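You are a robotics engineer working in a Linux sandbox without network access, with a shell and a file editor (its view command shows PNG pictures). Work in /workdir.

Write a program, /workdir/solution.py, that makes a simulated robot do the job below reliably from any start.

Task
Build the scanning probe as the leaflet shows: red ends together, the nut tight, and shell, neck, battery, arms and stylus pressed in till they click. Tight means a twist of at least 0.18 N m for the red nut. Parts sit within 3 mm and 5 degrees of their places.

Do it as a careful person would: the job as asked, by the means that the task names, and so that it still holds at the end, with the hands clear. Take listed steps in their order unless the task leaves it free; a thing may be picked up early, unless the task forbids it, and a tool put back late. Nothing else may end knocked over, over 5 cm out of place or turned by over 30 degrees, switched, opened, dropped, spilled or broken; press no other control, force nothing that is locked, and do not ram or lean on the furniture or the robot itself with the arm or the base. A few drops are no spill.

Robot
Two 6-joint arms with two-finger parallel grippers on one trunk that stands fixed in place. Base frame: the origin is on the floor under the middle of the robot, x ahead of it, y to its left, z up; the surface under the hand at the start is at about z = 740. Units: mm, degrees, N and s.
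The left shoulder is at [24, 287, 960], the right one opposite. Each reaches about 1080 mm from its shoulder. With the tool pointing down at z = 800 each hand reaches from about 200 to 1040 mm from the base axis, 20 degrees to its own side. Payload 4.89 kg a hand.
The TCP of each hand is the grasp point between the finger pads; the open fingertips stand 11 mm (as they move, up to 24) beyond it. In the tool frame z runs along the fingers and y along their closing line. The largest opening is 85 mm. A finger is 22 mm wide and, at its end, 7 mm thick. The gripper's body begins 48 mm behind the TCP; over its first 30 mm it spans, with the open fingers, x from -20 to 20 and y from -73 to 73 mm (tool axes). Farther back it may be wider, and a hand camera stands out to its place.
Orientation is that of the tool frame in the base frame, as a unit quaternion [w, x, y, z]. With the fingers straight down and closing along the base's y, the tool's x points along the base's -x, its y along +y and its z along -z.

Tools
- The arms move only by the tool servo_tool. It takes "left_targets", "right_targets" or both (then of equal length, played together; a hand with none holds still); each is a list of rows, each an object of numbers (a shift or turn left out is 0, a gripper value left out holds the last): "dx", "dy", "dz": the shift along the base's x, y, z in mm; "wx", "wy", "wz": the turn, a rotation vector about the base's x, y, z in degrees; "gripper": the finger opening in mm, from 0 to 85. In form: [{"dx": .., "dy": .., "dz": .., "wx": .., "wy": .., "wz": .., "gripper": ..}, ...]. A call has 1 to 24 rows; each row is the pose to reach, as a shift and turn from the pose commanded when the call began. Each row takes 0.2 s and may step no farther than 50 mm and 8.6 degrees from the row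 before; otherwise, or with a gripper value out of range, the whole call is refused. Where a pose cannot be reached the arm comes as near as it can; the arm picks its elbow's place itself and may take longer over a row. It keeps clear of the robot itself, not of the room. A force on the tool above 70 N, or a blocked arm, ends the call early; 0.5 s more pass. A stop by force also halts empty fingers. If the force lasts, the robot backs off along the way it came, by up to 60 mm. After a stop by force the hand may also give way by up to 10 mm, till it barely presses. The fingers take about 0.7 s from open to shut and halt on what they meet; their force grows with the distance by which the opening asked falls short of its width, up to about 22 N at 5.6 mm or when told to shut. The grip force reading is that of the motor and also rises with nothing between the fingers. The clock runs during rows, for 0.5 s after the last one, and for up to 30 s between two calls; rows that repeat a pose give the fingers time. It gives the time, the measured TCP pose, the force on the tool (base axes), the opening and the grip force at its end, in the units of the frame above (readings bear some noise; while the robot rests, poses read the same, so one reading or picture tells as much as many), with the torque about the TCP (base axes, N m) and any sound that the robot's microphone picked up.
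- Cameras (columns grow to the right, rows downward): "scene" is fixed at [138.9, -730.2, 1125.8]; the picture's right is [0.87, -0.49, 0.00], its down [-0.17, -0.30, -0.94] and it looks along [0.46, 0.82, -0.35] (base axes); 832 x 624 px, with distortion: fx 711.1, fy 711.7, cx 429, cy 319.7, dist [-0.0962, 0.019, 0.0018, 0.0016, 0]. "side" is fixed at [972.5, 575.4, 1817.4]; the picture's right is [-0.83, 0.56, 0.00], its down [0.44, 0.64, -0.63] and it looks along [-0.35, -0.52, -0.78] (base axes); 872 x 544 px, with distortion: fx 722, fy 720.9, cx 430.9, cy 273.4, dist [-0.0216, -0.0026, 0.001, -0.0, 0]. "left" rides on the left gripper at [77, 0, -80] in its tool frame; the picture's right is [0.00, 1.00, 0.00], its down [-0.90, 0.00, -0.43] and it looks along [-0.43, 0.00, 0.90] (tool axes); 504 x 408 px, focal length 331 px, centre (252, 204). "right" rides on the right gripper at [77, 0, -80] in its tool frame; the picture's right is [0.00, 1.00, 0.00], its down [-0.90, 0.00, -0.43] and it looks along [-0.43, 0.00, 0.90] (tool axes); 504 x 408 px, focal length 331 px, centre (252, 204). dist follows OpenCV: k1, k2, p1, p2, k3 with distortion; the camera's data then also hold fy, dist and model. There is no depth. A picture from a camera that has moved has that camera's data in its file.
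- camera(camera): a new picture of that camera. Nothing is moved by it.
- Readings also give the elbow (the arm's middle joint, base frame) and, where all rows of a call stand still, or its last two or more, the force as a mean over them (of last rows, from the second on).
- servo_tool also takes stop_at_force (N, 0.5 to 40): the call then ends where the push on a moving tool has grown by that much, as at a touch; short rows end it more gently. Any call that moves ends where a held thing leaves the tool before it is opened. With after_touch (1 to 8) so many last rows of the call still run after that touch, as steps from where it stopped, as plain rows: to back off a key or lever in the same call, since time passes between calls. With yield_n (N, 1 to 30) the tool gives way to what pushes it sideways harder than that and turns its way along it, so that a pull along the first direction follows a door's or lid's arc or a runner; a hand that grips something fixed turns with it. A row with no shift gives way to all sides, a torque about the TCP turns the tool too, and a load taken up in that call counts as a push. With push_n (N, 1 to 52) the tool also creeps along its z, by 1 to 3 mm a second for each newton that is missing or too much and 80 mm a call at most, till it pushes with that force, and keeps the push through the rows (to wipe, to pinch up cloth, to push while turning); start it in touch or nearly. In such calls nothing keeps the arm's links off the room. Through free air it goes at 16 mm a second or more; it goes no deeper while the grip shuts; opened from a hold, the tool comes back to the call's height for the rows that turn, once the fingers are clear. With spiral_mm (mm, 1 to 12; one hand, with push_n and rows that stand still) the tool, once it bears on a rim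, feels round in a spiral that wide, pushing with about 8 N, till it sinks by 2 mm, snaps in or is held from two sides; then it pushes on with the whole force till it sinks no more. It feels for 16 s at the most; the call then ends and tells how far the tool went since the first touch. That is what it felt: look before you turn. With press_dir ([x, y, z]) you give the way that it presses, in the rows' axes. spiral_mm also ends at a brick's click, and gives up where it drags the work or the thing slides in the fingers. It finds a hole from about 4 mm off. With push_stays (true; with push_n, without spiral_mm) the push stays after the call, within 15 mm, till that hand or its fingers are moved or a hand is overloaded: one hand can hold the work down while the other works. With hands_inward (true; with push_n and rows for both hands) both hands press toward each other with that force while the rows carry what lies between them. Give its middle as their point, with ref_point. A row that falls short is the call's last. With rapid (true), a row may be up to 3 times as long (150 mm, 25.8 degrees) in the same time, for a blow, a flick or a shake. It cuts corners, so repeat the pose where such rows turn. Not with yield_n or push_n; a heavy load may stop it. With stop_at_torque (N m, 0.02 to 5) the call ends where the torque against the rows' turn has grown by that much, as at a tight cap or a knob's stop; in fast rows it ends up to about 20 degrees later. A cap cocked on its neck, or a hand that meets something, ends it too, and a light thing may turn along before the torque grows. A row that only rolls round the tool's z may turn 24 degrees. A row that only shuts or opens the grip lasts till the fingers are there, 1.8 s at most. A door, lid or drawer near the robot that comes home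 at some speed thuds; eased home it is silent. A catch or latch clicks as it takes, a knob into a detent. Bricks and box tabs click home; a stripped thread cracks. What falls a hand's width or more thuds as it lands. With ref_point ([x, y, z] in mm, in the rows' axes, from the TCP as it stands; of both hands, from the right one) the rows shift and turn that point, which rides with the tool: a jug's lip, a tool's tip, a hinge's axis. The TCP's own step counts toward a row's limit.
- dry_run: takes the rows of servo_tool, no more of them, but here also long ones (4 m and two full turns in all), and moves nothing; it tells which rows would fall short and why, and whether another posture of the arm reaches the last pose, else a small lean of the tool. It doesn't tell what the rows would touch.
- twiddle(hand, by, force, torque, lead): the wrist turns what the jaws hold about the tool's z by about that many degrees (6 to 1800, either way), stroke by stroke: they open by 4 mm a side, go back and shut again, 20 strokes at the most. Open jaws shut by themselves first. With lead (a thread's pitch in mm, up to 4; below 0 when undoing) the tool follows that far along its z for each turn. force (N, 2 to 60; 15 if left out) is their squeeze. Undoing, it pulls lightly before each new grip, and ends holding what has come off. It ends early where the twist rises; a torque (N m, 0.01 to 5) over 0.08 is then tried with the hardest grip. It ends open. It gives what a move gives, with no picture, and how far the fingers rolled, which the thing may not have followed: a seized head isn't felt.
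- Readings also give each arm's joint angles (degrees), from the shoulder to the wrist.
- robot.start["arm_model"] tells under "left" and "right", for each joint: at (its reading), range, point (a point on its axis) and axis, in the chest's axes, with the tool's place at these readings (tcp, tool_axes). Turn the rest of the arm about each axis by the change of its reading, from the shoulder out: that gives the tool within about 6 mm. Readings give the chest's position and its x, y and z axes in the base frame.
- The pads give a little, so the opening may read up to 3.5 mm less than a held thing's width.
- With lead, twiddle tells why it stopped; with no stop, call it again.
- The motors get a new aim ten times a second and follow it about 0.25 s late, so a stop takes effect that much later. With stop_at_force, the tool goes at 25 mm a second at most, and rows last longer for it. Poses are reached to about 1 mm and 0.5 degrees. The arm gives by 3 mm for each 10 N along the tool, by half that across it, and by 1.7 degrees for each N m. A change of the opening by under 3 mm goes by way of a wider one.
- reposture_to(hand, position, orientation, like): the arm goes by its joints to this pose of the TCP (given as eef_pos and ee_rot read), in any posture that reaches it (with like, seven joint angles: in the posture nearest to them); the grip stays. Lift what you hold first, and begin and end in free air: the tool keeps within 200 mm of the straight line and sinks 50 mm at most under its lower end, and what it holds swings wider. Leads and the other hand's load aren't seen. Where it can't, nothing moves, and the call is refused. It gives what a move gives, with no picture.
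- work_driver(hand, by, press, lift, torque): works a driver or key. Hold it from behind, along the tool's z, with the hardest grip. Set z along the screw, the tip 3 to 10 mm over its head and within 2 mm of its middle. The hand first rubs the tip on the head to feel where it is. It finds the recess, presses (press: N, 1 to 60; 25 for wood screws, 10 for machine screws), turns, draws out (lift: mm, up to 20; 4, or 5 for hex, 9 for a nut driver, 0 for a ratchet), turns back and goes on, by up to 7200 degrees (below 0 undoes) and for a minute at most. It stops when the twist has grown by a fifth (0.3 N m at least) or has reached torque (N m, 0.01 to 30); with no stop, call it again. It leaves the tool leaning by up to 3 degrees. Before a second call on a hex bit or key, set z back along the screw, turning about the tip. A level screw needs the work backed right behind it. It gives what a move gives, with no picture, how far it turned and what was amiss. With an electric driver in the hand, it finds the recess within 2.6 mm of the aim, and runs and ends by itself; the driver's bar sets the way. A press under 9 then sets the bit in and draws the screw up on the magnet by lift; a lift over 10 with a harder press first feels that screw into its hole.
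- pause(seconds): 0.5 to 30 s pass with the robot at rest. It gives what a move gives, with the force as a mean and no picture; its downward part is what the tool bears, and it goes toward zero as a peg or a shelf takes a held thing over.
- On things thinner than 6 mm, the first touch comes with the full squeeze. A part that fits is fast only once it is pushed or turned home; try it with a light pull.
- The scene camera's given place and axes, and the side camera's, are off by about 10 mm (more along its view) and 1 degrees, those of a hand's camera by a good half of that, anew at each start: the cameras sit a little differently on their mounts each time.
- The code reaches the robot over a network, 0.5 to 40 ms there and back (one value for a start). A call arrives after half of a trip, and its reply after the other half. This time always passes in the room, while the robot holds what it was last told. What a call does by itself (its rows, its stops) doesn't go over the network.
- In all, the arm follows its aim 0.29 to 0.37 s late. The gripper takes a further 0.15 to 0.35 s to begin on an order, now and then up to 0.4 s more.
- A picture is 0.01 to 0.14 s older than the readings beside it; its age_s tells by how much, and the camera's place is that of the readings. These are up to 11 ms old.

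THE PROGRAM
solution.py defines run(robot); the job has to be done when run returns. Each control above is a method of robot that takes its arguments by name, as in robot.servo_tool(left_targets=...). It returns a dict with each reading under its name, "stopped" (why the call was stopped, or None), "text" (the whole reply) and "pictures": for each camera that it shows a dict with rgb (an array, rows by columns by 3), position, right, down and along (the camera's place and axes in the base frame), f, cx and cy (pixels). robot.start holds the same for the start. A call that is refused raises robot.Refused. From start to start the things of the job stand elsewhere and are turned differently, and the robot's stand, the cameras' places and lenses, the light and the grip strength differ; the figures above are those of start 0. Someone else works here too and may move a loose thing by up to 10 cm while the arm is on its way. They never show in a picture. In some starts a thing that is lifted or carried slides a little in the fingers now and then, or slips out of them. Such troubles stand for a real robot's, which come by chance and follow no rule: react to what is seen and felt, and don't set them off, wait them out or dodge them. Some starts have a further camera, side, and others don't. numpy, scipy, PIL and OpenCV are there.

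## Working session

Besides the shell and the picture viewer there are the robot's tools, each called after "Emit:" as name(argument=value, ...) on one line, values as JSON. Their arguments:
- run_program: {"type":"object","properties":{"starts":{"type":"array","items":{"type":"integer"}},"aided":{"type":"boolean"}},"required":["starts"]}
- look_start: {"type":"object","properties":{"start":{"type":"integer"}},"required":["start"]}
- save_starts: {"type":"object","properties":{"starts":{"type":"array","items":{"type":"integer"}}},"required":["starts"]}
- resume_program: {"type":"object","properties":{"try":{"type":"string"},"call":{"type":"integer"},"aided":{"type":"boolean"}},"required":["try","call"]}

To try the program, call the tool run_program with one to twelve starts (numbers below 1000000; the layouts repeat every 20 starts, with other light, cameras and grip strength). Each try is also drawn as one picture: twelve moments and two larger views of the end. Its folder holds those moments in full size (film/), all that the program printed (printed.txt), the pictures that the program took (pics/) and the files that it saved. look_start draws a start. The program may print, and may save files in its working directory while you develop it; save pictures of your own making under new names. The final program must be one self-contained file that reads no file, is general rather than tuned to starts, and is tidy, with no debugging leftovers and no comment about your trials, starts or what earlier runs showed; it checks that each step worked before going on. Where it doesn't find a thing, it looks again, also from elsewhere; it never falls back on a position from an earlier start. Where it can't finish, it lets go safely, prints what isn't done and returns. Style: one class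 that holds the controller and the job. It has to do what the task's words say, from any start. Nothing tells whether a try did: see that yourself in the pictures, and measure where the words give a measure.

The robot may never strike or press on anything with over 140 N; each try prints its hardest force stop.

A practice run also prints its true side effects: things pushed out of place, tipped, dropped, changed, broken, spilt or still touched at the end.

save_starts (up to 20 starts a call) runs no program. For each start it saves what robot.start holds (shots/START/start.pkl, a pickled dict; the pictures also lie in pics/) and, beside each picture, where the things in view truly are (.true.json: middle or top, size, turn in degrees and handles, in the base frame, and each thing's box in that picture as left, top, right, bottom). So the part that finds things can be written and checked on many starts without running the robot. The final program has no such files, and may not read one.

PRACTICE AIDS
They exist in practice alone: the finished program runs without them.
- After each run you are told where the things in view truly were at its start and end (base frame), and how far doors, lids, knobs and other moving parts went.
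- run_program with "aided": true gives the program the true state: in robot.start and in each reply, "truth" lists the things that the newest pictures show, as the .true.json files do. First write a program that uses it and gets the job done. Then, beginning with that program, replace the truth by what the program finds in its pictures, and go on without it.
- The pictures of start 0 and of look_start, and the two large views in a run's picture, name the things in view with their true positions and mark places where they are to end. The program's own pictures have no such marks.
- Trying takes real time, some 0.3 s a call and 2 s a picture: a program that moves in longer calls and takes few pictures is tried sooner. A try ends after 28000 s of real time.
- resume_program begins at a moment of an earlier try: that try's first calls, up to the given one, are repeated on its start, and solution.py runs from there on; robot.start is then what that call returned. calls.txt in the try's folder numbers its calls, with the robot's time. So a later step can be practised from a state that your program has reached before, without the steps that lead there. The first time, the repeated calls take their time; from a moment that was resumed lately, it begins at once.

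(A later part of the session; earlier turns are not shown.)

```bash
cd /workdir; L() { sed -n "$2" runs/$1/log.txt | grep -v "^  File\|^    [a-z~]\|^ *[~^]*$" | cut -c1-${3:-260}; }; L 012_start125 '/> set_base/,$p'; L 012_start126 '/> install battery/,$p';  L 012_start127 '/> install camera/,$p' | tail -32
```

```text
  82.3   > set_base 
  82.3    > choose_site base
  82.3    > pick_up base
  82.3     plan base left 32.8 [457.2 180.6 740. ] y-61.2 [460. 140. 740.] y-120.0
  91.4     . l  [456.5 181.7 810.3] [  0.    0.2 -60.9] n8 g85 err [-0.7  1.1 -0. ] 0.3 F [ 0.1  0.9 -0.2] T [0.0, 0.02, 0.02] w 85.3 
  91.4     LOOK 15 left
  91.4     refind 15 base 0.85 [457.5 180.5 740. ] y-61.3 d [0.2 0.1 0. ] [ 0.   0.  -0.1]
  91.4     > take left base
  93.1      . l  [457.2 181.3 796.9] [  0.1  -0.1 -61.3] n4 g70 err [-0.3  0.8 -0.4] 0.1 F [-0.2 -0.1  0.3] T [0.01, -0.02, 0.02] w 70.5 
  95.6      . l  [457.  180.4 762.4] [  0.1  -0.1 -61.3] n9 gNone err [-0.5 -0.1 -0.1] 0.1 F [-0.1 -0.2 -0.2] T [0.0, -0.04, 0.0] w 70.5 {'stop_at_force': 8}
  97.6      . l  [457.1 180.6 762.6] [  0.1  -0.2 -61.3] n1 g0 err [-0.4  0.1  0.1] 0.2 F [-0.2  0.5  0.5] T [0.17, 0.22, 0.03] w 56.3 
  99.3      . l  [457.5 181.3 777.2] [  0.1  -0.1 -61.3] n5 gNone err [ 0.   0.8 -0.3] 0.1 F [-0.2  0.2 -4. ] T [0.01, -0.03, -0.01] w 56.3 {'stop_at_force': 15}
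  99.3     < take True
 100.8    . l  [457.5 181.4 782.6] [  0.1  -0.1 -61.3] n4 gNone err [ 0.   0.9 -0.4] 0.1 F [ 0.1  0.6 -3.7] T [0.02, -0.01, 0.0] w 56.3 
 104.6    . l  [460.2 140.3 783.1] [   0.    -0.2 -119.9] n11 gNone err [0.1 0.1 0.1] 0.1 F [-0.6 -0.4  0. ] T [0.07, 0.02, 0.03] w 40.7  stopped in row 11 (left hand): the held thing left the tool; the commanded pose is now the measured one
 104.6    ! set_base RuntimeError('the left hand was stopped: stopped in row 11 (left hand): the held thing left the tool; the commanded pose is now the measured one')
 104.6   ! build RuntimeError('the left hand was stopped: stopped in row 11 (left hand): the held thing left the tool; the commanded pose is now the measured one')
 104.6  Traceback (most recent call last):
RuntimeError: the left hand was stopped: stopped in row 11 (left hand): the held thing left the tool; the commanded pose is now the measured one
 257.7   > install battery
 257.7    > pick_up battery
 257.7     plan battery left 33.8 [743.3 172.4 740. ] y-65.4 [481.5 232.6 799.5] y29.9
 261.9     . l  [742.9 172.8 913.7] [ -0.    0.3 -65.5] n16 g85 err [-0.4  0.4 -0.3] 0.3 F [-0.3  0.6  0. ] T [0.02, -0.03, 0.03] w 85.3 
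 263.8     . l  [741.7 171.7 806.2] [ -0.    0.3 -65.4] n6 g85 err [-1.6 -0.7 -0.7] 0.3 F [0.2 0.4 0.6] T [0.02, 0.02, 0.04] w 85.3 
 263.8     LOOK 32 left
 263.8     refind 32 battery 0.91 [743.2 173.3 740. ] y-65.7 d [-0.8  0.4 -0. ] [-0.  -0.  -0.2]
 263.8     > take left battery
 265.5      . l  [743.  172.7 793.5] [ -0.    0.3 -65.4] n4 g48 err [-0.2 -0.6 -0.4] 0.4 F [ 0.5  0.4 -0.2] T [-0.03, 0.0, 0.02] w 48.3 
 267.6      . l  [743.3 173.8 772.6] [ -0.    0.3 -65.4] n7 gNone err [ 0.1  0.5 -0.3] 0.4 F [-0.  -0.2 -0.1] T [-0.02, -0.02, 0.01] w 48.3 {'stop_at_force': 8}
 269.8      . l  [743.2 173.8 772.7] [ -0.    0.3 -65.4] n1 g0 err [-0.   0.5 -0.2] 0.4 F [0.  0.1 0.3] T [0.0, 0.0, 0.0] w 33.8 
 271.5      . l  [742.9 174.  787.9] [ -0.    0.3 -65.4] n5 gNone err [-0.3  0.7  0. ] 0.4 F [-0.2  0.  -0.8] T [-0.02, 0.0, 0.0] w 33.8 {'stop_at_force': 15}
 271.5     < take True
 273.6    . l  [743.  175.  953.3] [ -0.    0.3 -65.4] n7 gNone err [-0.2  1.7  0.5] 0.4 F [0.  0.5 0. ] T [0.04, 0.02, 0.01] w 33.8 
 276.2    . l  [595.  206.3 951.2] [ -0.    0.1 -10.8] n16 gNone err [114.  -26.1  -1.6] 40.7 F [ 1.6 -1.  -1.2] T [0.03, 0.14, -0.03] w 0.0  heard: thud stopped in row 11 (left hand): the held thing left the tool; the commanded pose is now the measured one
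 276.2    ! install RuntimeError('the left hand was stopped: stopped in row 11 (left hand): the held thing left the tool; the commanded pose is now the measured one')
 276.2   ! build RuntimeError('the left hand was stopped: stopped in row 11 (left hand): the held thing left the tool; the commanded pose is now the measured one')
 276.2  Traceback (most recent call last):
RuntimeError: the left hand was stopped: stopped in row 11 (left hand): the held thing left the tool; the commanded pose is now the measured one
 186.6    . l  [468.9 191.  849.3] [ -0.1   0.1 -22.7] n5 gNone err [ 0.2 -0.1  0.4] 0.2 F [-0.7  1.  -0.5] T [0.03, 0.0, 0.02] w 30.1 
 189.7    . l  [439.9 -34.2 847.6] [  0.   -0.  -90.2] n12 gNone err [-0.2 -0.6 -1.3] 0.1 F [ 0.1 -0.4 -1.2] T [-0.01, 0.01, -0.06] w 30.1 
 191.1    . l  [440.  -34.1 818.5] [  0.   -0.  -90.2] n4 gNone err [-0.1 -0.5  0. ] 0.1 F [ 0.1 -0.1  0.7] T [-0.01, 0.0, 0.0] w 30.1 
 191.1    > find_work left
 191.1     LOOK 24 left
 191.1     > check_grip camera
 191.1      fit 24 camera 1 0.40 [440.4 -32.4 782.9] y-89.8 d [-2.3 -0.4 -0.2] [-0.1  0.8  0.3]
 191.1     < check_grip 0.4
 191.1     fit 24 base 3 0.75 [440.    9.4 740.1] y-90.4 d [-1.  -0.2  0. ] [-0.  -0.  -0.2]
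 191.1    > feel_in left 7
 192.9     . l  [439.8 -33.6 807.1] [  0.2  -0.6 -90.6] n5 gNone err [-0.3  0.8  1. ] 0.2 F [-0.2  1.5  1.5] T [0.05, 0.0, 0.01] w 30.1 {'stop_at_force': 10}
 194.1     . l  [440.2 -33.3 806.8] [  0.2  -0.6 -90.6] n4 gNone err [0.1 1.1 6.7] 0.2 F [-0.8  1.5 -0.6] T [0.05, -0.02, 0.02] w 30.1 {'stop_at_force': 12} stopped in row 3 (left hand): the force on the tool changed by as much as was asked; the commanded pose
 195.3     . l  [440.9 -33.4 807. ] [  0.2  -0.6 -90.6] n3 gNone err [-0.2  1.1  0.9] 0.2 F [-0.8  1.6  0.6] T [0.03, 0.01, 0.0] w 30.1 {'stop_at_force': 10}
 196.5     . l  [440.8 -33.3 806.9] [  0.2  -0.6 -90.6] n4 gNone err [-0.3  1.2  6.8] 0.2 F [0.3 0.5 0.5] T [0.01, 0.01, 0.01] w 30.1 {'stop_at_force': 12} stopped in row 3 (left hand): the force on the tool changed by as much as was asked; the commanded pose 
 197.7     . l  [440.7 -33.4 806.9] [  0.3  -0.5 -90.6] n3 gNone err [0.1 1.9 0.8] 0.5 F [0.2 3.1 2.4] T [0.03, -0.06, 0.03] w 30.1 {'stop_at_force': 10}
 199.0     . l  [440.7 -33.2 806.8] [  0.2  -0.6 -90.6] n4 gNone err [0.1 2.1 6.7] 0.2 F [-2.   6.3 14.8] T [0.02, -0.04, 0.07] w 30.1 {'stop_at_force': 12} stopped in row 4 (left hand): the force on the tool changed by as much as was asked; the commanded pose
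 200.3     . l  [440.7 -33.2 806.7] [  0.2  -0.6 -90.6] n3 gNone err [1.1 2.1 0.6] 0.2 F [-0.3  0.8  2.2] T [0.02, -0.01, 0.02] w 30.1 {'stop_at_force': 10}
 201.5     . l  [440.6 -33.1 806.6] [  0.2  -0.6 -90.6] n4 gNone err [1.  2.2 6.5] 0.2 F [-1.7  6.2 15.5] T [0.05, -0.03, 0.01] w 30.1 {'stop_at_force': 12} stopped in row 4 (left hand): the force on the tool changed by as much as was asked; the commanded pose
 202.8     . l  [440.3 -32.5 806.4] [  0.2  -0.6 -90.6] n3 gNone err [1.2 1.9 0.3] 0.2 F [-1.5 -0.7  1.2] T [0.03, -0.04, 0.02] w 30.1 {'stop_at_force': 10}
 204.2     . l  [440.1 -32.1 800.4] [  0.2  -0.6 -90.6] n4 gNone err [1.  2.3 0.3] 0.2 F [-0.4  0.5  0.6] T [0.03, 0.03, -0.01] w 30.1 {'stop_at_force': 12}
 204.2    > press left False
 205.6     . l  [440.2 -32.2 800.3] [  0.1  -0.4 -90.6] n4 gNone err [1.  2.1 5.3] 0.5 F [-1.8  1.2 11.8] T [0.23, 0.12, 0.03] w 30.1 {'stop_at_force': 12}
 206.8     . l  [440.3 -32.1 800.3] [  0.2  -0.5 -90.6] n3 gNone err [1.1 1.9 6.3] 0.4 F [-3.4 -0.3 14.8] T [0.18, 0.18, 0.06] w 30.1 {'stop_at_force': 14.5}
 208.1     . l  [440.3 -32.4 800. ] [  0.1  -0.4 -90.6] n3 gNone err [1.3 1.6 7. ] 0.5 F [-2.7  1.4 16.5] T [0.3, 0.15, 0.07] w 30.1 {'stop_at_force': 17}
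 209.3     . l  [440.3 -32.5 799.5] [  0.2  -0.7 -90.6] n3 gNone err [1.5 1.2 7.7] 0.2 F [-2.3 -0.6 18.6] T [0.12, 0.18, 0.07] w 30.1 {'stop_at_force': 20}
 210.6     . l  [440.3 -32.5 799.5] [  0.2  -0.7 -90.6] n3 gNone err [1.6 1.2 8.9] 0.2 F [-2.8 -0.2 20.9] T [0.13, 0.16, 0.06] w 30.1 {'stop_at_force': 23}
 211.6     . l  [439.7 -31.8 800. ] [  0.2  -0.7 -90.6] n2 gNone err [1.3 1.8 1.5] 0.2 F [ 1.7 -1.3  3. ] T [-0.01, -0.01, 0.01] w 30.1 
 211.6    < press False
 211.6    ! install RuntimeError("the camera doesn't go home")
 211.6   ! build RuntimeError("the camera doesn't go home")
 211.6  Traceback (most recent call last):
RuntimeError: the camera doesn't go home
```

```bash
cd /workdir; L() { sed -n "$2" runs/$1/log.txt | grep -v "^  File\|^    [a-z~]\|^ *[~^]*$" | cut -c1-${3:-260}; }; L 012_start124 '/> turn_work -90/,$p' 230
```

```text
 704.9   > turn_work -90.0
 709.4    . r  [ 419.7 -479.6 1019.8] [ 0.3 -0.   0.3] n19 g85 err [-0.3  0.4 -0.2] 0.5 F [-0.2  0.9  0.4] T [0.02, 0.0, 0.0] w 84.7 
 709.4    > hold_work left 46
 713.3     . l  [516.2  -9.4 950. ] [ 0.1 -0.   4.4] n16 g85 err [-0.  -0.5  0.1] 0.2 F [-0.9  0.9  0.2] T [0.05, -0.01, -0.03] w 85.4 
 713.3     > find_work left
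 713.3      LOOK 58 left shell [577.0, -3.0, 782.0] 5.0 neck [537.0, -7.0, 849.0] 4.0 hub [538.0, -7.0, 874.0] 1.0 nut [537.0, -7.0, 893.0] 33.0
 713.3      fit 58 base 7 0.80 [569.5  -3.3 739.9] y4.9 d [-0.7  1.3 -0. ] [-0.   0.   0.3]
 713.3      fit 58 hub 5 0.66 [537.5  -6.  864.2] y90.7 d [-0.3 -0.3  0.8] [-0.   0.  -0.5]
 715.4     . l  [515.7  -7.8 929.8] [ 0.1 -0.   4.8] n4 g60 err [ 0.3  0.1 -0.1] 0.1 F [ 0.5 -0.7 -0.8] T [0.01, -0.02, -0.05] w 60.5 
 718.1     . l  [516.1  -7.2 889.5] [ 0.1 -0.   4.8] n10 gNone err [ 0.7  0.7 -0.4] 0.1 F [-0.9 -0.3  0.3] T [-0.02, 0.02, 0.0] w 60.5 {'stop_at_force': 6}
 720.2     . l  [515.7  -7.2 890. ] [-0.  -0.1  4.7] n1 g0 err [0.3 0.7 0.1] 0.2 F [-0.8 -0.1  1.7] T [-0.02, -0.02, -0.04] w 47.0 
 725.5    . l  [570.9  51.  889.7] [ -0.3  -0.  -94.1] n23 gNone err [-0.3  0.1 -0.2] 0.5 F [-1.1  0.7 -0.2] T [0.02, 0.04, 0.21] w 45.9 
 726.5    . l  [569.8  51.  889.9] [ -0.3  -0.  -90.5] n2 gNone err [0.3 0.  0. ] 0.6 F [-0.8 -0.5 -0.6] T [-0.03, -0.03, -0.29] w 45.9 
 726.5    > find_work left
 726.5     LOOK 59 left shell [574.0, -9.0, 782.0] -84.0 neck [570.0, 30.0, 849.0] -85.0 hub [570.0, 30.0, 874.0] -90.0 nut [570.0, 30.0, 893.0] -56.0
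 726.5     fit 59 base 7 0.80 [573.2  -1.2 739.9] y-84.4 d [-2.1  3.7  0. ] [-0.   0.   5.6]
 726.5     fit 59 hub 5 0.59 [570.3  30.4 863.2] y0.3 d [ 0.8  1.4 -0.3] [-0.   0.   0.3]
 726.5   > install arm
 726.5    > pick_up arm
 726.5     plan arm right 33.4 [ 697.7 -356.3  763.4] y-0.0 [570.4  18.9 874.2] y90.3
 730.0     . r  [ 643.4 -356.5  812.2] [  0.2 -30.    0. ] n11 g85 err [ 0.8 -0.2 -0.2] 0.2 F [-0.2 -1.   0.2] T [0.03, -0.03, 0.01] w 84.7 
 730.0     LOOK 60 right shell [574.0, -9.0, 782.0] -84.0 neck [570.0, 30.0, 849.0] -85.0 hub [570.0, 30.0, 874.0] -90.0 nut [570.0, 30.0, 893.0] -56.0
 730.0     refind 60 arm 0.46 [ 697.6 -356.   763.4] y-0.1 d [-0.2  0.3  0. ] [ 0.  -0.  -0.1]
 730.0     > take right arm
 732.3      . r  [ 642.9 -355.   798.9] [  0.2 -30.    0. ] n4 g28 err [ 0.5  0.9 -0.5] 0.3 F [0.  0.9 0.3] T [-0.01, 0.03, -0.01] w 27.8 
 734.4      . r  [ 642.4 -356.5  776.6] [  0.2 -30.    0. ] n7 gNone err [-0.  -0.6 -0.1] 0.3 F [0.1 0.1 0.1] T [-0.02, 0.01, 0.04] w 27.8 {'stop_at_force': 8}
 735.9      . r  [ 642.3 -356.1  776.8] [  0.3 -30.    0.1] n1 g0 err [-0.1 -0.2  0.1] 0.4 F [-0.1  1.8 -0.1] T [0.04, -0.01, 0.02] w 14.1 
 737.5      . r  [ 642.5 -356.1  791.6] [  0.2 -30.   -0. ] n5 gNone err [ 0.1 -0.2 -0.1] 0.3 F [ 0.3 -0.1 -0.3] T [0.0, -0.02, -0.05] w 14.1 {'stop_at_force': 15}
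 737.5     < take True
 739.0    . r  [ 642.2 -356.3  826.4] [  0.2 -30.    0. ] n4 gNone err [-0.2 -0.4 -0.1] 0.3 F [-0.4 -0.1 -0.6] T [-0.01, -0.02, 0.02] w 14.1 
 742.7    . r  [ 570.9 -152.2  887.9] [ -0.1 -29.7  90.1] n15 gNone err [-0.5  0.6  0.3] 0.4 F [-0.3  0.2  0.5] T [0.01, -0.02, -0.01] w 14.1 
 744.5    . r  [570.5 -63.1 886.8] [ -0.3 -30.2  90.6] n6 gNone err [-0.4 -0.3 -0.8] 0.4 F [ 0.3  0.  -0.5] T [-0.02, -0.02, -0.03] w 14.1 
 744.5    > find_work right
 744.5     LOOK 61 right shell [574.0, -9.0, 782.0] -84.0 neck [570.0, 30.0, 849.0] -85.0 hub [570.0, 30.0, 874.0] -89.0 nut [570.0, 30.0, 893.0] -56.0
 744.5     > check_grip arm
 744.5      fit 61 arm 1 0.63 [570.7  -7.6 874.2] y90.7 d [0.1 0.1 1. ] [-0.1 -1.   0.1]
 744.5     < check_grip 0.63
 744.5     fit 61 base 7 0.60 [573.8  -2.1 740. ] y-84.3 d [1.  0.4 0. ] [0.  0.  0.2]
 744.5     fit 61 hub 5 0.54 [570.3  30.4 863.2] y1.1 d [-0.  0. -0.] [-0.   0.   0.8]
 744.5    > feel_in right 11.4
 746.8     . r  [571.3 -50.4 887.2] [ -0.3 -29.2  91.1] n5 gNone err [-0.6 -0.2 -0.3] 0.3 F [ 0.3  0.5 -0.1] T [-0.02, 0.04, 0.0] w 14.1 {'stop_at_force': 10}
 748.3     . r  [571.5 -44.8 888.4] [ -0.3 -29.2  91.2] n4 gNone err [-0.3 -0.6  0.9] 0.4 F [-0.3 -0.9  0.6] T [0.05, -0.01, 0.01] w 14.1 {'stop_at_force': 12}
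 748.3    > press right True
 750.1     . r  [571.2 -36.1 888.2] [ -0.2 -29.3  90.9] n6 gNone err [-0.3 -1.4  0.6] 0.4 F [-2.6 -3.2  2.2] T [0.11, 0.02, -0.05] w 14.1 {'stop_at_force': 12} heard: snap
 751.2     . r  [571.1 -36.1 888.2] [ -0.2 -29.2  90.9] n2 gNone err [0.2 0.  0.1] 0.3 F [-1.4 -1.3 -0.6] T [0.04, -0.04, -0.07] w 14.1 
 751.2    < press True
 751.2    > let_go right 60
 752.5     . r  [571.2 -36.1 887.7] [ -0.  -28.8  90.8] n1 g26.1 err [ 0.3  0.  -0.4] 0.3 F [-0.3 -0.2 -0. ] T [-0.04, 0.01, -0.02] w 26.8 
 754.1     . r  [570.9 -65.4 939.5] [ -0.  -28.8  90.8] n5 gNone err [-0.6 -0.1 -1.1] 0.3 F [0.7 0.3 0.3] T [-0.02, -0.01, -0.01] w 26.8 
 754.1    > find_work right
 754.1     LOOK 62 right shell [574.0, -9.0, 782.0] -84.0 neck [570.0, 30.0, 849.0] -85.0 hub [570.0, 31.0, 874.0] -89.0 nut [570.0, 30.0, 893.0] -56.0
 754.1     fit 62 base 7 0.73 [573.9  -2.1 739.9] y-84.3 d [ 0.   0.1 -0. ] [ 0.  -0.  -0.1]
 754.1     fit 62 hub 6 0.61 [570.6  30.1 863.3] y0.8 d [ 0.3 -0.3  0.1] [-0.   0.  -0.3]
 754.1   > install stylus
 754.1    > pick_up stylus
 754.1     plan stylus right 9.2 [ 574.4 -387.3  764.2] y0.1 [581.3 -77.3 777.1] y95.7
 758.5     . r  [ 544.  -387.1  858.5] [  0.1 -30.1   0.1] n15 g85 err [-1.4  0.3  0. ] 0.2 F [-0.1 -0.4  0.1] T [0.03, -0.02, 0.0] w 85.1 
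 760.1     . r  [ 546.3 -387.1  812.8] [  0.1 -30.1   0.2] n5 g85 err [0.9 0.3 0.5] 0.2 F [-0.1 -0.5 -0.1] T [0.03, -0.02, 0.02] w 85.1 
 760.1     LOOK 63 right shell [574.0, -9.0, 782.0] -84.0 neck [570.0, 30.0, 849.0] -85.0 hub [570.0, 31.0, 874.0] -89.0 nut [570.0, 30.0, 893.0] -56.0
 760.1     refind 63 stylus 0.73 [ 574.4 -385.4  764.2] y0.1 d [-0.1  2.   0. ] [0. 0. 0.]
 760.1     > take right stylus
 761.8      . r  [ 545.7 -385.8  799.1] [  0.1 -30.1   0.2] n4 g30 err [ 0.4 -0.4 -0.2] 0.2 F [ 1.3 -0.2  0.4] T [0.03, -0.01, -0.01] w 30.2 
 763.5      . r  [ 545.9 -385.5  787.1] [  0.1 -30.1   0.2] n5 gNone err [ 0.6 -0.1  1.2] 0.2 F [-0.  -0.   0.1] T [0.03, -0.01, -0.05] w 30.2 {'stop_at_force': 8}
 764.9      . r  [ 545.9 -385.5  787.1] [  0.1 -30.1   0.2] n1 g0 err [ 0.6 -0.1  1.2] 0.2 F [ 0.1 -0.1  0.1] T [0.02, -0.02, -0.01] w 16.2 
 766.6      . r  [ 546.  -385.6  801.1] [  0.1 -30.1   0.2] n5 gNone err [ 0.7 -0.2  0.2] 0.2 F [-0.1  0.  -0.1] T [-0.01, 0.0, 0.01] w 16.2 {'stop_at_force': 15}
 766.6     < take True
 770.5    . r  [ 595.2 -218.9  800.5] [ -0.1 -30.   95.5] n16 gNone err [-0.2  0.8  0.5] 0.3 F [-0.7  0.7 -0.3] T [0.0, 0.0, -0.04] w 16.2 
 772.4    . r  [ 586.9 -131.   800.1] [ -0.1 -30.   95.5] n6 gNone err [ 0.4 -0.8  0.1] 0.3 F [ 0.1  0.4 -0.2] T [0.0, -0.01, 0.02] w 16.2 
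 772.4    > find_work right
 772.4     LOOK 64 right shell [574.0, -9.0, 782.0] -84.0 neck [570.0, 30.0, 849.0] -85.0 hub [570.0, 31.0, 874.0] -89.0 nut [570.0, 30.0, 893.0] -56.0
 772.4     > check_grip stylus
 772.4      fit 64 stylus 1 0.74 [ 584.9 -102.7  777.3] y95.2 d [ 0.1 -0.1  0.4] [ 0.1 -0.7 -0.2]
 772.4     < check_grip 0.74
 772.4     fit 64 base 7 0.48 [571.6  -4.6 739.9] y-82.1 d [ 2.3 -2.5 -0. ] [-0.   0.   2.2]
 772.4     fit 64 hub 6 0.00 [570.6  30.1 863.3] y0.8 d [0. 0. 0.] [-0. -0.  0.]
 772.4    > feel_in right 9.6
 774.5     . r  [ 587.5 -120.3  799. ] [ -0.2 -29.4  98.4] n5 gNone err [-0.  -0.7 -1. ] 0.2 F [ 0.   0.1 -0.1] T [-0.01, -0.02, -0.02] w 16.2 {'stop_at_force': 10}
 776.0     . r  [ 587.  -114.6  799.9] [ -0.2 -29.4  98.4] n4 gNone err [ 0.3 -1.  -0.1] 0.2 F [ 0.  -0.1 -0.1] T [-0.02, 0.0, 0.01] w 16.2 {'stop_at_force': 12}
 776.0    > press right True
 777.3     . r  [ 586.9 -112.   800.6] [ -0.1 -28.7  98.3] n5 gNone err [ 1.3 -6.   0.7] 0.7 F [ 1.1  0.9 -0.1] T [0.02, -0.01, 0.01] w 16.2 {'stop_at_force': 12} stopped in row 4 (right hand): the force on the tool changed by as 
 778.9     . r  [ 586.8 -110.6  800.6] [  0.  -28.   98.2] n5 gNone err [ 1.2 -5.6  0.7] 1.4 F [  1.  -12.8   1.6] T [0.02, -0.02, 0.01] w 16.2 {'stop_at_force': 14.5} stopped in row 5 (right hand): the force on the tool changed b
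 780.5     . r  [ 586.7 -108.2  801.5] [  0.  -27.2  98.1] n5 gNone err [ 1.4 -4.2  1.3] 2.2 F [  1.2 -14.1   1.1] T [-0.34, 0.01, -0.01] w 16.2 {'stop_at_force': 17}
 781.8     . r  [ 587.2 -107.   802. ] [  0.  -27.2  98.1] n3 gNone err [ 2.2 -4.2  1.7] 2.2 F [  0.7 -15.3   1.1] T [-0.34, -0.02, 0.03] w 16.2 {'stop_at_force': 20} heard: pop
 783.1     . r  [ 587.2 -106.5  802. ] [ -0.  -27.   98.1] n3 gNone err [ 2.5 -4.8  1.5] 2.4 F [  1.4 -17.8   1.5] T [-0.36, -0.02, 0.02] w 16.2 {'stop_at_force': 23}
 784.1     . r  [ 586.5 -108.2  801. ] [  0.  -28.   98.2] n2 gNone err [1.1 0.6 0.2] 1.4 F [0.1 0.2 0.4] T [-0.02, -0.01, 0.04] w 16.2 
 784.1    < press False
 784.1    ! install RuntimeError("the stylus doesn't go home")
 784.1   ! build RuntimeError("the stylus doesn't go home")
 784.1  Traceback (most recent call last):
RuntimeError: the stylus doesn't go home
```

```bash
cd /workdir; ls; ls dev dev/src; wc -l dev/src/*
```

```text
dev
pics
runs
shots
solution.py
start0
dev:
__pycache__
dims.pkl
eng.py
ex2.py
exlib.py
fit2.py
fit3.py
fit4.py
fit5.py
fitdims.py
k0.pkl
logged.py
mk.sh
mont.py
mont2.py
probe.py
show.py
src
t_find.py
t_noise.py
t_site.py
truth.py
vis.py
wrapper.py

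dev/src:
a_head.py
b_see.py
c_class.py
d_move.py
e_job.py
f_run.py
  245 dev/src/a_head.py
  310 dev/src/b_see.py
   30 dev/src/c_class.py
  125 dev/src/d_move.py
  335 dev/src/e_job.py
    2 dev/src/f_run.py
 1047 total
```

```bash
cd /workdir/dev/src; cat a_head.py c_class.py
```

```text
"""Builds the scanning probe of the leaflet, working from the two hand cameras and from touch.

Poses are 4 x 4 matrices in the base frame (mm, degrees). A part is modelled as a few convex
solids. It is found by matching the colours of that model and measured by matching its edges.
"""
import re
from types import SimpleNamespace as Record

import cv2
import numpy as np
from numpy.linalg import inv, norm
from scipy.spatial import cKDTree
from scipy.spatial.transform import Rotation

TABLE = 740.0
SIDE = {"left": 1, "right": -1}
UP = np.array([0.0, 0.0, 1.0])
LYING = (0, 90, 0)
STIFFNESS = 2.5  # N for each mm that the hand is held back from its aim
BARE, PLAIN, DARK, RED, BLUE, GREEN, YELLOW, ANY = range(1, 9)
SURE, LIKELY = 0.42, 0.25  # a search ends at the first score and fails under the second
CHART_CORNER, CHART_CELL, CHART_SHAPE = np.array([150.0, -700.0]), 2.5, (560, 400)

# How far a fit may shift and turn a pose, along and about x, y and z.
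ON_TABLE = (5, 5, 0.05, 0.02, 0.02, 5)
UNTURNED = (5, 5, 0.05, 0.02, 0.02, 0.02)
IN_FINGERS = (1.0, 0.2, 0.5, 0.2, 1.0, 0.5)
ON_PEG = (0.4, 0.4, 0.3, 0.02, 0.02, 3)
LOOSE = (2, 2, 2, 2, 2, 2)


def pose(at=(0, 0, 0), spin=(0, 0, 0)):
    matrix = np.eye(4)
    matrix[:3, :3] = Rotation.from_rotvec(np.array(spin, float), degrees=True).as_matrix()
    matrix[:3, 3] = at
    return matrix


def turned(yaw, at=(0, 0, 0)):
    return pose(at, (0, 0, yaw))


def pointing(at, yaw, lean=0):
    """A tool pose with the fingers down; a lean below 0 tips the hand toward its camera's side."""
    return turned(yaw, at) @ pose(spin=(0, 180 + lean, 0))


def posed(stance):
    """The tool pose for a place, a lean about two level axes and a yaw."""
    return turned(stance[5], stance[:3]) @ pose(spin=(*stance[3:5], 0)) @ pose(spin=(0, 180, 0))


def shifted(matrix, by):
    return pose(by) @ matrix


def moved(matrix, points):
    return np.asarray(points) @ matrix[:3, :3].T + matrix[:3, 3]


def spin_of(matrix):
    return Rotation.from_matrix(matrix[:3, :3]).as_rotvec(degrees=True)


def yaw_of(matrix):
    return np.degrees(np.arctan2(matrix[1, 0], matrix[0, 0]))


def apart(first, second):
    """The distance and the angle between two poses."""
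    return norm(first[:3, 3] - second[:3, 3]), norm(spin_of(inv(first) @ second))


def wrapped(angle):
    return (angle + 180) % 360 - 180


def unit(vectors):
    return vectors / np.maximum(norm(vectors, axis=-1, keepdims=True), 1e-12)


def ramp(values, zero, one):
    return np.clip((values - zero) / (one - zero), 0, 1)


def grid(xs, ys):
    return np.stack(np.meshgrid(xs, ys, indexing="ij"), -1).reshape(-1, 2)


def finger_reach(width):
    """How far the fingertips stand beyond the TCP at this opening."""
    return 24 - 57 * (1 - np.sqrt(1 - (width / 114 - 0.1) ** 2))


def rectangle(length, width, corner=0.0):
    x, y, cut = length / 2, width / 2, max(corner, 0.01)
    half = np.array([(x, y - cut), (x - cut, y), (cut - x, y), (-x, y - cut)])
    return np.r_[half, -half]


def circle(radius):
    angles = np.radians(np.arange(0, 360, 15))
    return np.c_[np.cos(angles), np.sin(angles)] * radius * 1.005


def loft(sections, at=(0, 0, 0), spin=(0, 0, 0), top=PLAIN, side=ANY, creases=()):
    """A convex solid through (outline, height) sections; the edges of crease sections always show."""
    frame = pose(at, spin)
    rings = moved(frame, [np.c_[outline, np.full(len(outline), z)] for outline, z in sections])
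    following = np.roll(rings, -1, 1)
    walls = unit(np.cross(following[1:] - rings[:-1], rings[1:] - following[:-1]))
    lid = np.broadcast_to(frame[:3, 2], rings[:1].shape)
    faces = np.r_[-lid, walls, lid]
    edges = np.stack([np.r_[rings, rings[:-1]], np.r_[following, rings[1:]],
                      np.r_[faces[:-1], walls], np.r_[faces[1:], np.roll(walls, 1, 1)]], 2)
    creased = np.zeros(edges.shape[:2], bool)
    creased[list(creases)] = True
    corners = rings.reshape(-1, 3)
    normals = np.r_[walls.reshape(-1, 3), -lid[0, :1], lid[0, :1]]
    return Record(corners=corners, edges=edges.reshape(-1, 4, 3), creased=creased.ravel(), normals=normals,
                  levels=(corners @ normals.T).max(0), top=top, side=side)


def bevelled(outline, low, high, bevel, foot, **looks):
    sections = [(outline(0), low + foot), (outline(0), high - bevel)]
    return loft([(outline(foot), low)] * (foot > 0) + sections + [(outline(bevel), high)] * (bevel > 0), **looks)


def box(length, width, low, high, bevel=0.0, foot=0.0, corner=0.0, **looks):
    return bevelled(lambda inset: rectangle(length - 2 * inset, width - 2 * inset, corner - inset),
                    low, high, bevel, foot, **looks)


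def rod(radius, low, high, bevel=0.0, foot=0.0, **looks):
    return bevelled(lambda inset: circle(radius - inset), low, high, bevel, foot, **looks)


def decal(outline, height, **looks):
    return loft([(outline, height), (outline, height + 0.02)], **looks)


def fingers(opening):
    """The fingers and their links at this opening, in the tool frame."""
    half, tip = opening / 2, finger_reach(opening)
    return [box(thick, out - half, -80, tip - back, at=(0, side * (out + half) / 2, 0)) for side in (1, -1)
            for thick, out, back in ((24, half + 9, 0), (29, half + 17, 18), (32, half + 40, 36), (40, 85, 52))]


def underside(opening):
    """Points all over what a hand, with its camera, turns toward the table."""
    solids = fingers(opening) + [box(90, 90, -100, -78), box(80, 56, -100, -58, at=(65, 0, 0))]
    points = []
    for solid in solids:
        low, high = solid.corners.min(0), solid.corners.max(0)
        spots = grid(*(np.linspace(low[axis], high[axis], int(high[axis] - low[axis]) // 7 + 2) for axis in (0, 1)))
        points.append(np.c_[spots, np.full(len(spots), high[2])])
    return np.concatenate(points)


def from_above(tips, width, yaws=(0,)):
    """Grasps with the fingertips this high over the part's underside."""
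    return [Record(pose=pointing((0, 0, tips + finger_reach(width)), yaw), width=width) for yaw in yaws]


def from_behind(x, depth, width):
    """A leaning grasp on a lying rod, with the fingers' lower corner at x and this far under the axis."""
    return [Record(pose=pointing((x, 0, -depth), 0, -30) @ pose((-11, 0, -finger_reach(width))), width=width)]


def kind(solids, grasps, seats, depth, sides=1, clear=None, clicks=False, cue=None, rests=((0, 0, 0),),
         stand=(), way_in=-UP, peek=0):
    """A kind of part: it looks alike from so many sides, meets its socket's rim depth short of its seat,
    is free of everything at clear, and its pieces wait at rests (on a stand, if any)."""
    return Record(solids=solids, grasps=grasps, seats=seats, depth=depth, sides=sides, clear=clear or depth,
                  clicks=clicks, cue=cue, rests=[pose(rest) for rest in rests], stand=list(stand),
                  way_in=np.array(way_in, float), peek=peek)


# Offsets at which a socket is tried, the nearest first.
FEELERS = [(radius * np.cos(angle), radius * np.sin(angle)) for radius, count in ((0, 1), (1, 6), (2, 9))
           for angle in np.linspace(0, 2 * np.pi, count, endpoint=False)]
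PITCH, THREAD = 1.25, 7.0  # the nut's pitch, and how far over its seat it meets the thread
PLAY = 4.5  # how far the hub turns either way on the neck's square peg
NECK_X, HUB_Z = -32.3, 123.6
HALF_HUB, ARM_Z = 22.9, HUB_Z + 11
KINDS = {
    "camera": kind(
        [box(30, 30, 0, 28.8, 1.4, 1.4, 1.4), rod(9, 28.8, 30.4, top=BLUE, side=BLUE)],
        from_above(12, 30), [pose((42.1, 0, 21.2))], 7, sides=4, cue=BLUE),
    "board": kind(
        [box(4.1, 33.8, 0, 32, 0.6, 0.6, 0.6, top=GREEN, side=GREEN), box(4.5, 14, 13.8, 26, top=ANY)],
        from_above(13, 4, [90]), [pose((0, 0, 21.2))], 9, sides=2, cue=GREEN, rests=[(0, 0, 4)],
        stand=[box(39.7, 47.9, -4, 0.9), box(11.2, 41.4, 0.9, 9.7, side=PLAIN)]),
    "shell": kind(
        [box(139.6, 55.4, 0, 43.9, 2.1),
         box(34.5, 34.5, 43.9, 51.5, at=(-32.5, 0, 0), creases=[1]),
         decal(rectangle(29.6, 29.6), 51.3, at=(-32.5, 0, 0)),
         box(55, 40.7, 43.9, 49.8, at=(35, 0, 0), top=ANY, creases=[1]),
         decal(rectangle(51, 35.7), 49.6, at=(35, 0, 0)),
         box(17.4, 24.1, 9, 33.2, 0.9, 0.9, 0.9, at=(76.5, 0, 0), top=RED, side=RED),
         decal(circle(3.6), 85.2, at=(0, 0, 21.2), spin=LYING)],
        from_above(15, 56, [0, 180]), [pose((0, 0, 16))], 5.3, clear=38, clicks=True, peek=70),
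    "stylus": kind(
        [rod(3, -9.6, 0, 0.8, spin=LYING),
         loft([(circle(2.8), -44), (circle(8.1), -37.6), (circle(8.1), -10.3), (circle(7.5), -9.6)], spin=LYING),
         rod(1.6, -76, -44, spin=LYING, top=ANY),
         rod(2.8, -78.7, -73.2, 1.5, 1.5, spin=LYING, top=RED, side=RED)],
        from_behind(-26.6, 4.5, 16), [turned(180, (75.6, 0, 37.2))], 9.6, clicks=True, rests=[(30, 0, 24.2)],
        stand=[box(31, 39, -24.2, -20, at=(-24, 0, 0))], way_in=(1, 0, 0)),
    "arm": kind(
        [rod(3.9, -11.4, 0, 0.6, spin=LYING),
         loft([(circle(6.7), -23.1), (circle(8.9), -13.1), (circle(8.4), -11.4)], spin=LYING, top=DARK, side=DARK),
         rod(6.7, -70.9, -23.1, spin=LYING, top=DARK, side=DARK),
         rod(8.7, -91.1, -70.9, 0.7, 0.7, spin=LYING, top=ANY)]
        + [rod(4.6, 8, 8.9, at=(-82, 0, 0), spin=(roll, 0, 0), top=ANY) for roll in (0, 90, 180, 270)],
        from_behind(-52.7, 13, 14),
        [turned(yaw, (NECK_X, 0, ARM_Z)) @ pose((11.4 - HALF_HUB, 0, 0)) for yaw in (270, 0, 90, 180)],
        11.4, clicks=True, rests=[(46, 50.3 * place, 23.4) for place in (1.5, 0.5, -0.5, -1.5)],
        stand=[box(49, 50, -23.4, -19, at=(-46, 0, 0))], way_in=(1, 0, 0)),
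    "nut": kind(
        [rod(13.5, 5.5, 16.8, 1, 1, top=RED, side=RED), decal(circle(4.2), 16.8, top=DARK),
         rod(8.4, 0, 5.5, 0, 0.9, top=ANY)],
        from_above(4, 27), [pose((NECK_X, 0, HUB_Z + 22))], 14.4, sides=12, cue=RED),
    "laser": kind(
        [rod(10.8, 0, 27.8, 0, 1.7, top=YELLOW, side=ANY), rod(10.7, 27.8, 30.3, top=RED, side=RED)],
        from_above(12, 22), [pose((-43, 0, 21.2))], 7, sides=12, cue=RED),
    "base": kind(
        [box(140.2, 56.2, 0, 16.4, 0.8, 4.2, 3.4, top=ANY), box(131.1, 47.1, 16.4, 21.4, 1.5),
         rod(14.6, 21.4, 28.1, 0.6, at=(-43, 0, 0)), decal(circle(11.5), 27.9, at=(-43, 0, 0)),
         box(10.8, 41, 21.4, 30.3, creases=[1]), decal(rectangle(6.6, 36.3), 30.3),
         box(37, 37, 21.4, 28, at=(42.1, 0, 0)), decal(rectangle(32.6, 32.6), 27.8, at=(42.1, 0, 0))],
        from_above(3, 56, [0, 180]), [pose()], 0),
    "hub": kind(
        [box(45.6, 45.6, 0, 22.2, creases=[1]), decal(rectangle(11.7, 11.7), 22.2, top=DARK)]
        + [decal(circle(4.3), HALF_HUB, at=(0, 0, 10.9), spin=spin_of(turned(yaw) @ pose(spin=LYING)))
           for yaw in (0, 90, 180, 270)],
        from_above(5, 46), [pose((NECK_X, 0, HUB_Z))], 20, sides=4, clear=38),
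    "battery": kind(
        [box(47.9, 34.1, 0, 26.9, 2.3, 1.8, 3.1), box(48.7, 34.9, 18.8, 21.4, corner=3.1, top=ANY)],
        from_above(10, 34), [pose((35, 0, 59.5))], 6, sides=2, clicks=True),
    "neck": kind(
        [box(28.1, 28.1, 0, 10.8, 1.9, 1.9, 1.9, top=DARK, side=DARK), rod(14.3, 10.8, 64.7, 1.6, top=ANY, side=DARK),
         box(10.9, 10.9, 64.7, 84, 1, 0, 1, top=ANY), rod(3.8, 84, 100.5, 0.7)],
        from_above(66.5, 11), [pose((NECK_X, 0, 59.5))], 7.5, sides=4, clicks=True, cue=DARK),
}
class ProbeBuilder:
    """The controller and the job."""

    def __init__(self, robot):
        self.robot, self.state = robot, robot.start
        self.mount = {hand: inv(self.tool(hand)) @ self.camera_pose(robot.start["pictures"][hand]) for hand in SIDE}
        self.mount_error = {hand: pose() for hand in SIDE}
        self.tint, self.sounds = {}, []
        self.loose, self.built, self.stands = [], [], []
        self.held, self.steadying = dict.fromkeys(SIDE), set()
        self.aim = {hand: self.tool(hand) for hand in SIDE}
        self.fixtures = self.open_table = np.zeros(CHART_SHAPE, np.float32)

    # ---- Readings ----

    def order(self, control, **arguments):
        """Calls one of the robot's controls; tells why it stopped early, if it did."""
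        self.state = getattr(self.robot, control)(**arguments)
        self.sounds += re.findall(r"\w+", " ".join(re.findall(r"heard: (.*)", self.state["text"])))
        return self.state["stopped"]

    def tool(self, hand):
        w, x, y, z = self.state[hand + "_ee_rot"]
        return pose(self.state[hand + "_eef_pos"], Rotation.from_quat((x, y, z, w)).as_rotvec(degrees=True))

    def opening(self, hand):
        return self.state[hand + "_width"]

    def force(self, hand):
        return np.array(self.state.get(hand + "_mean force") or self.state[hand + "_ft_force"], float)
```

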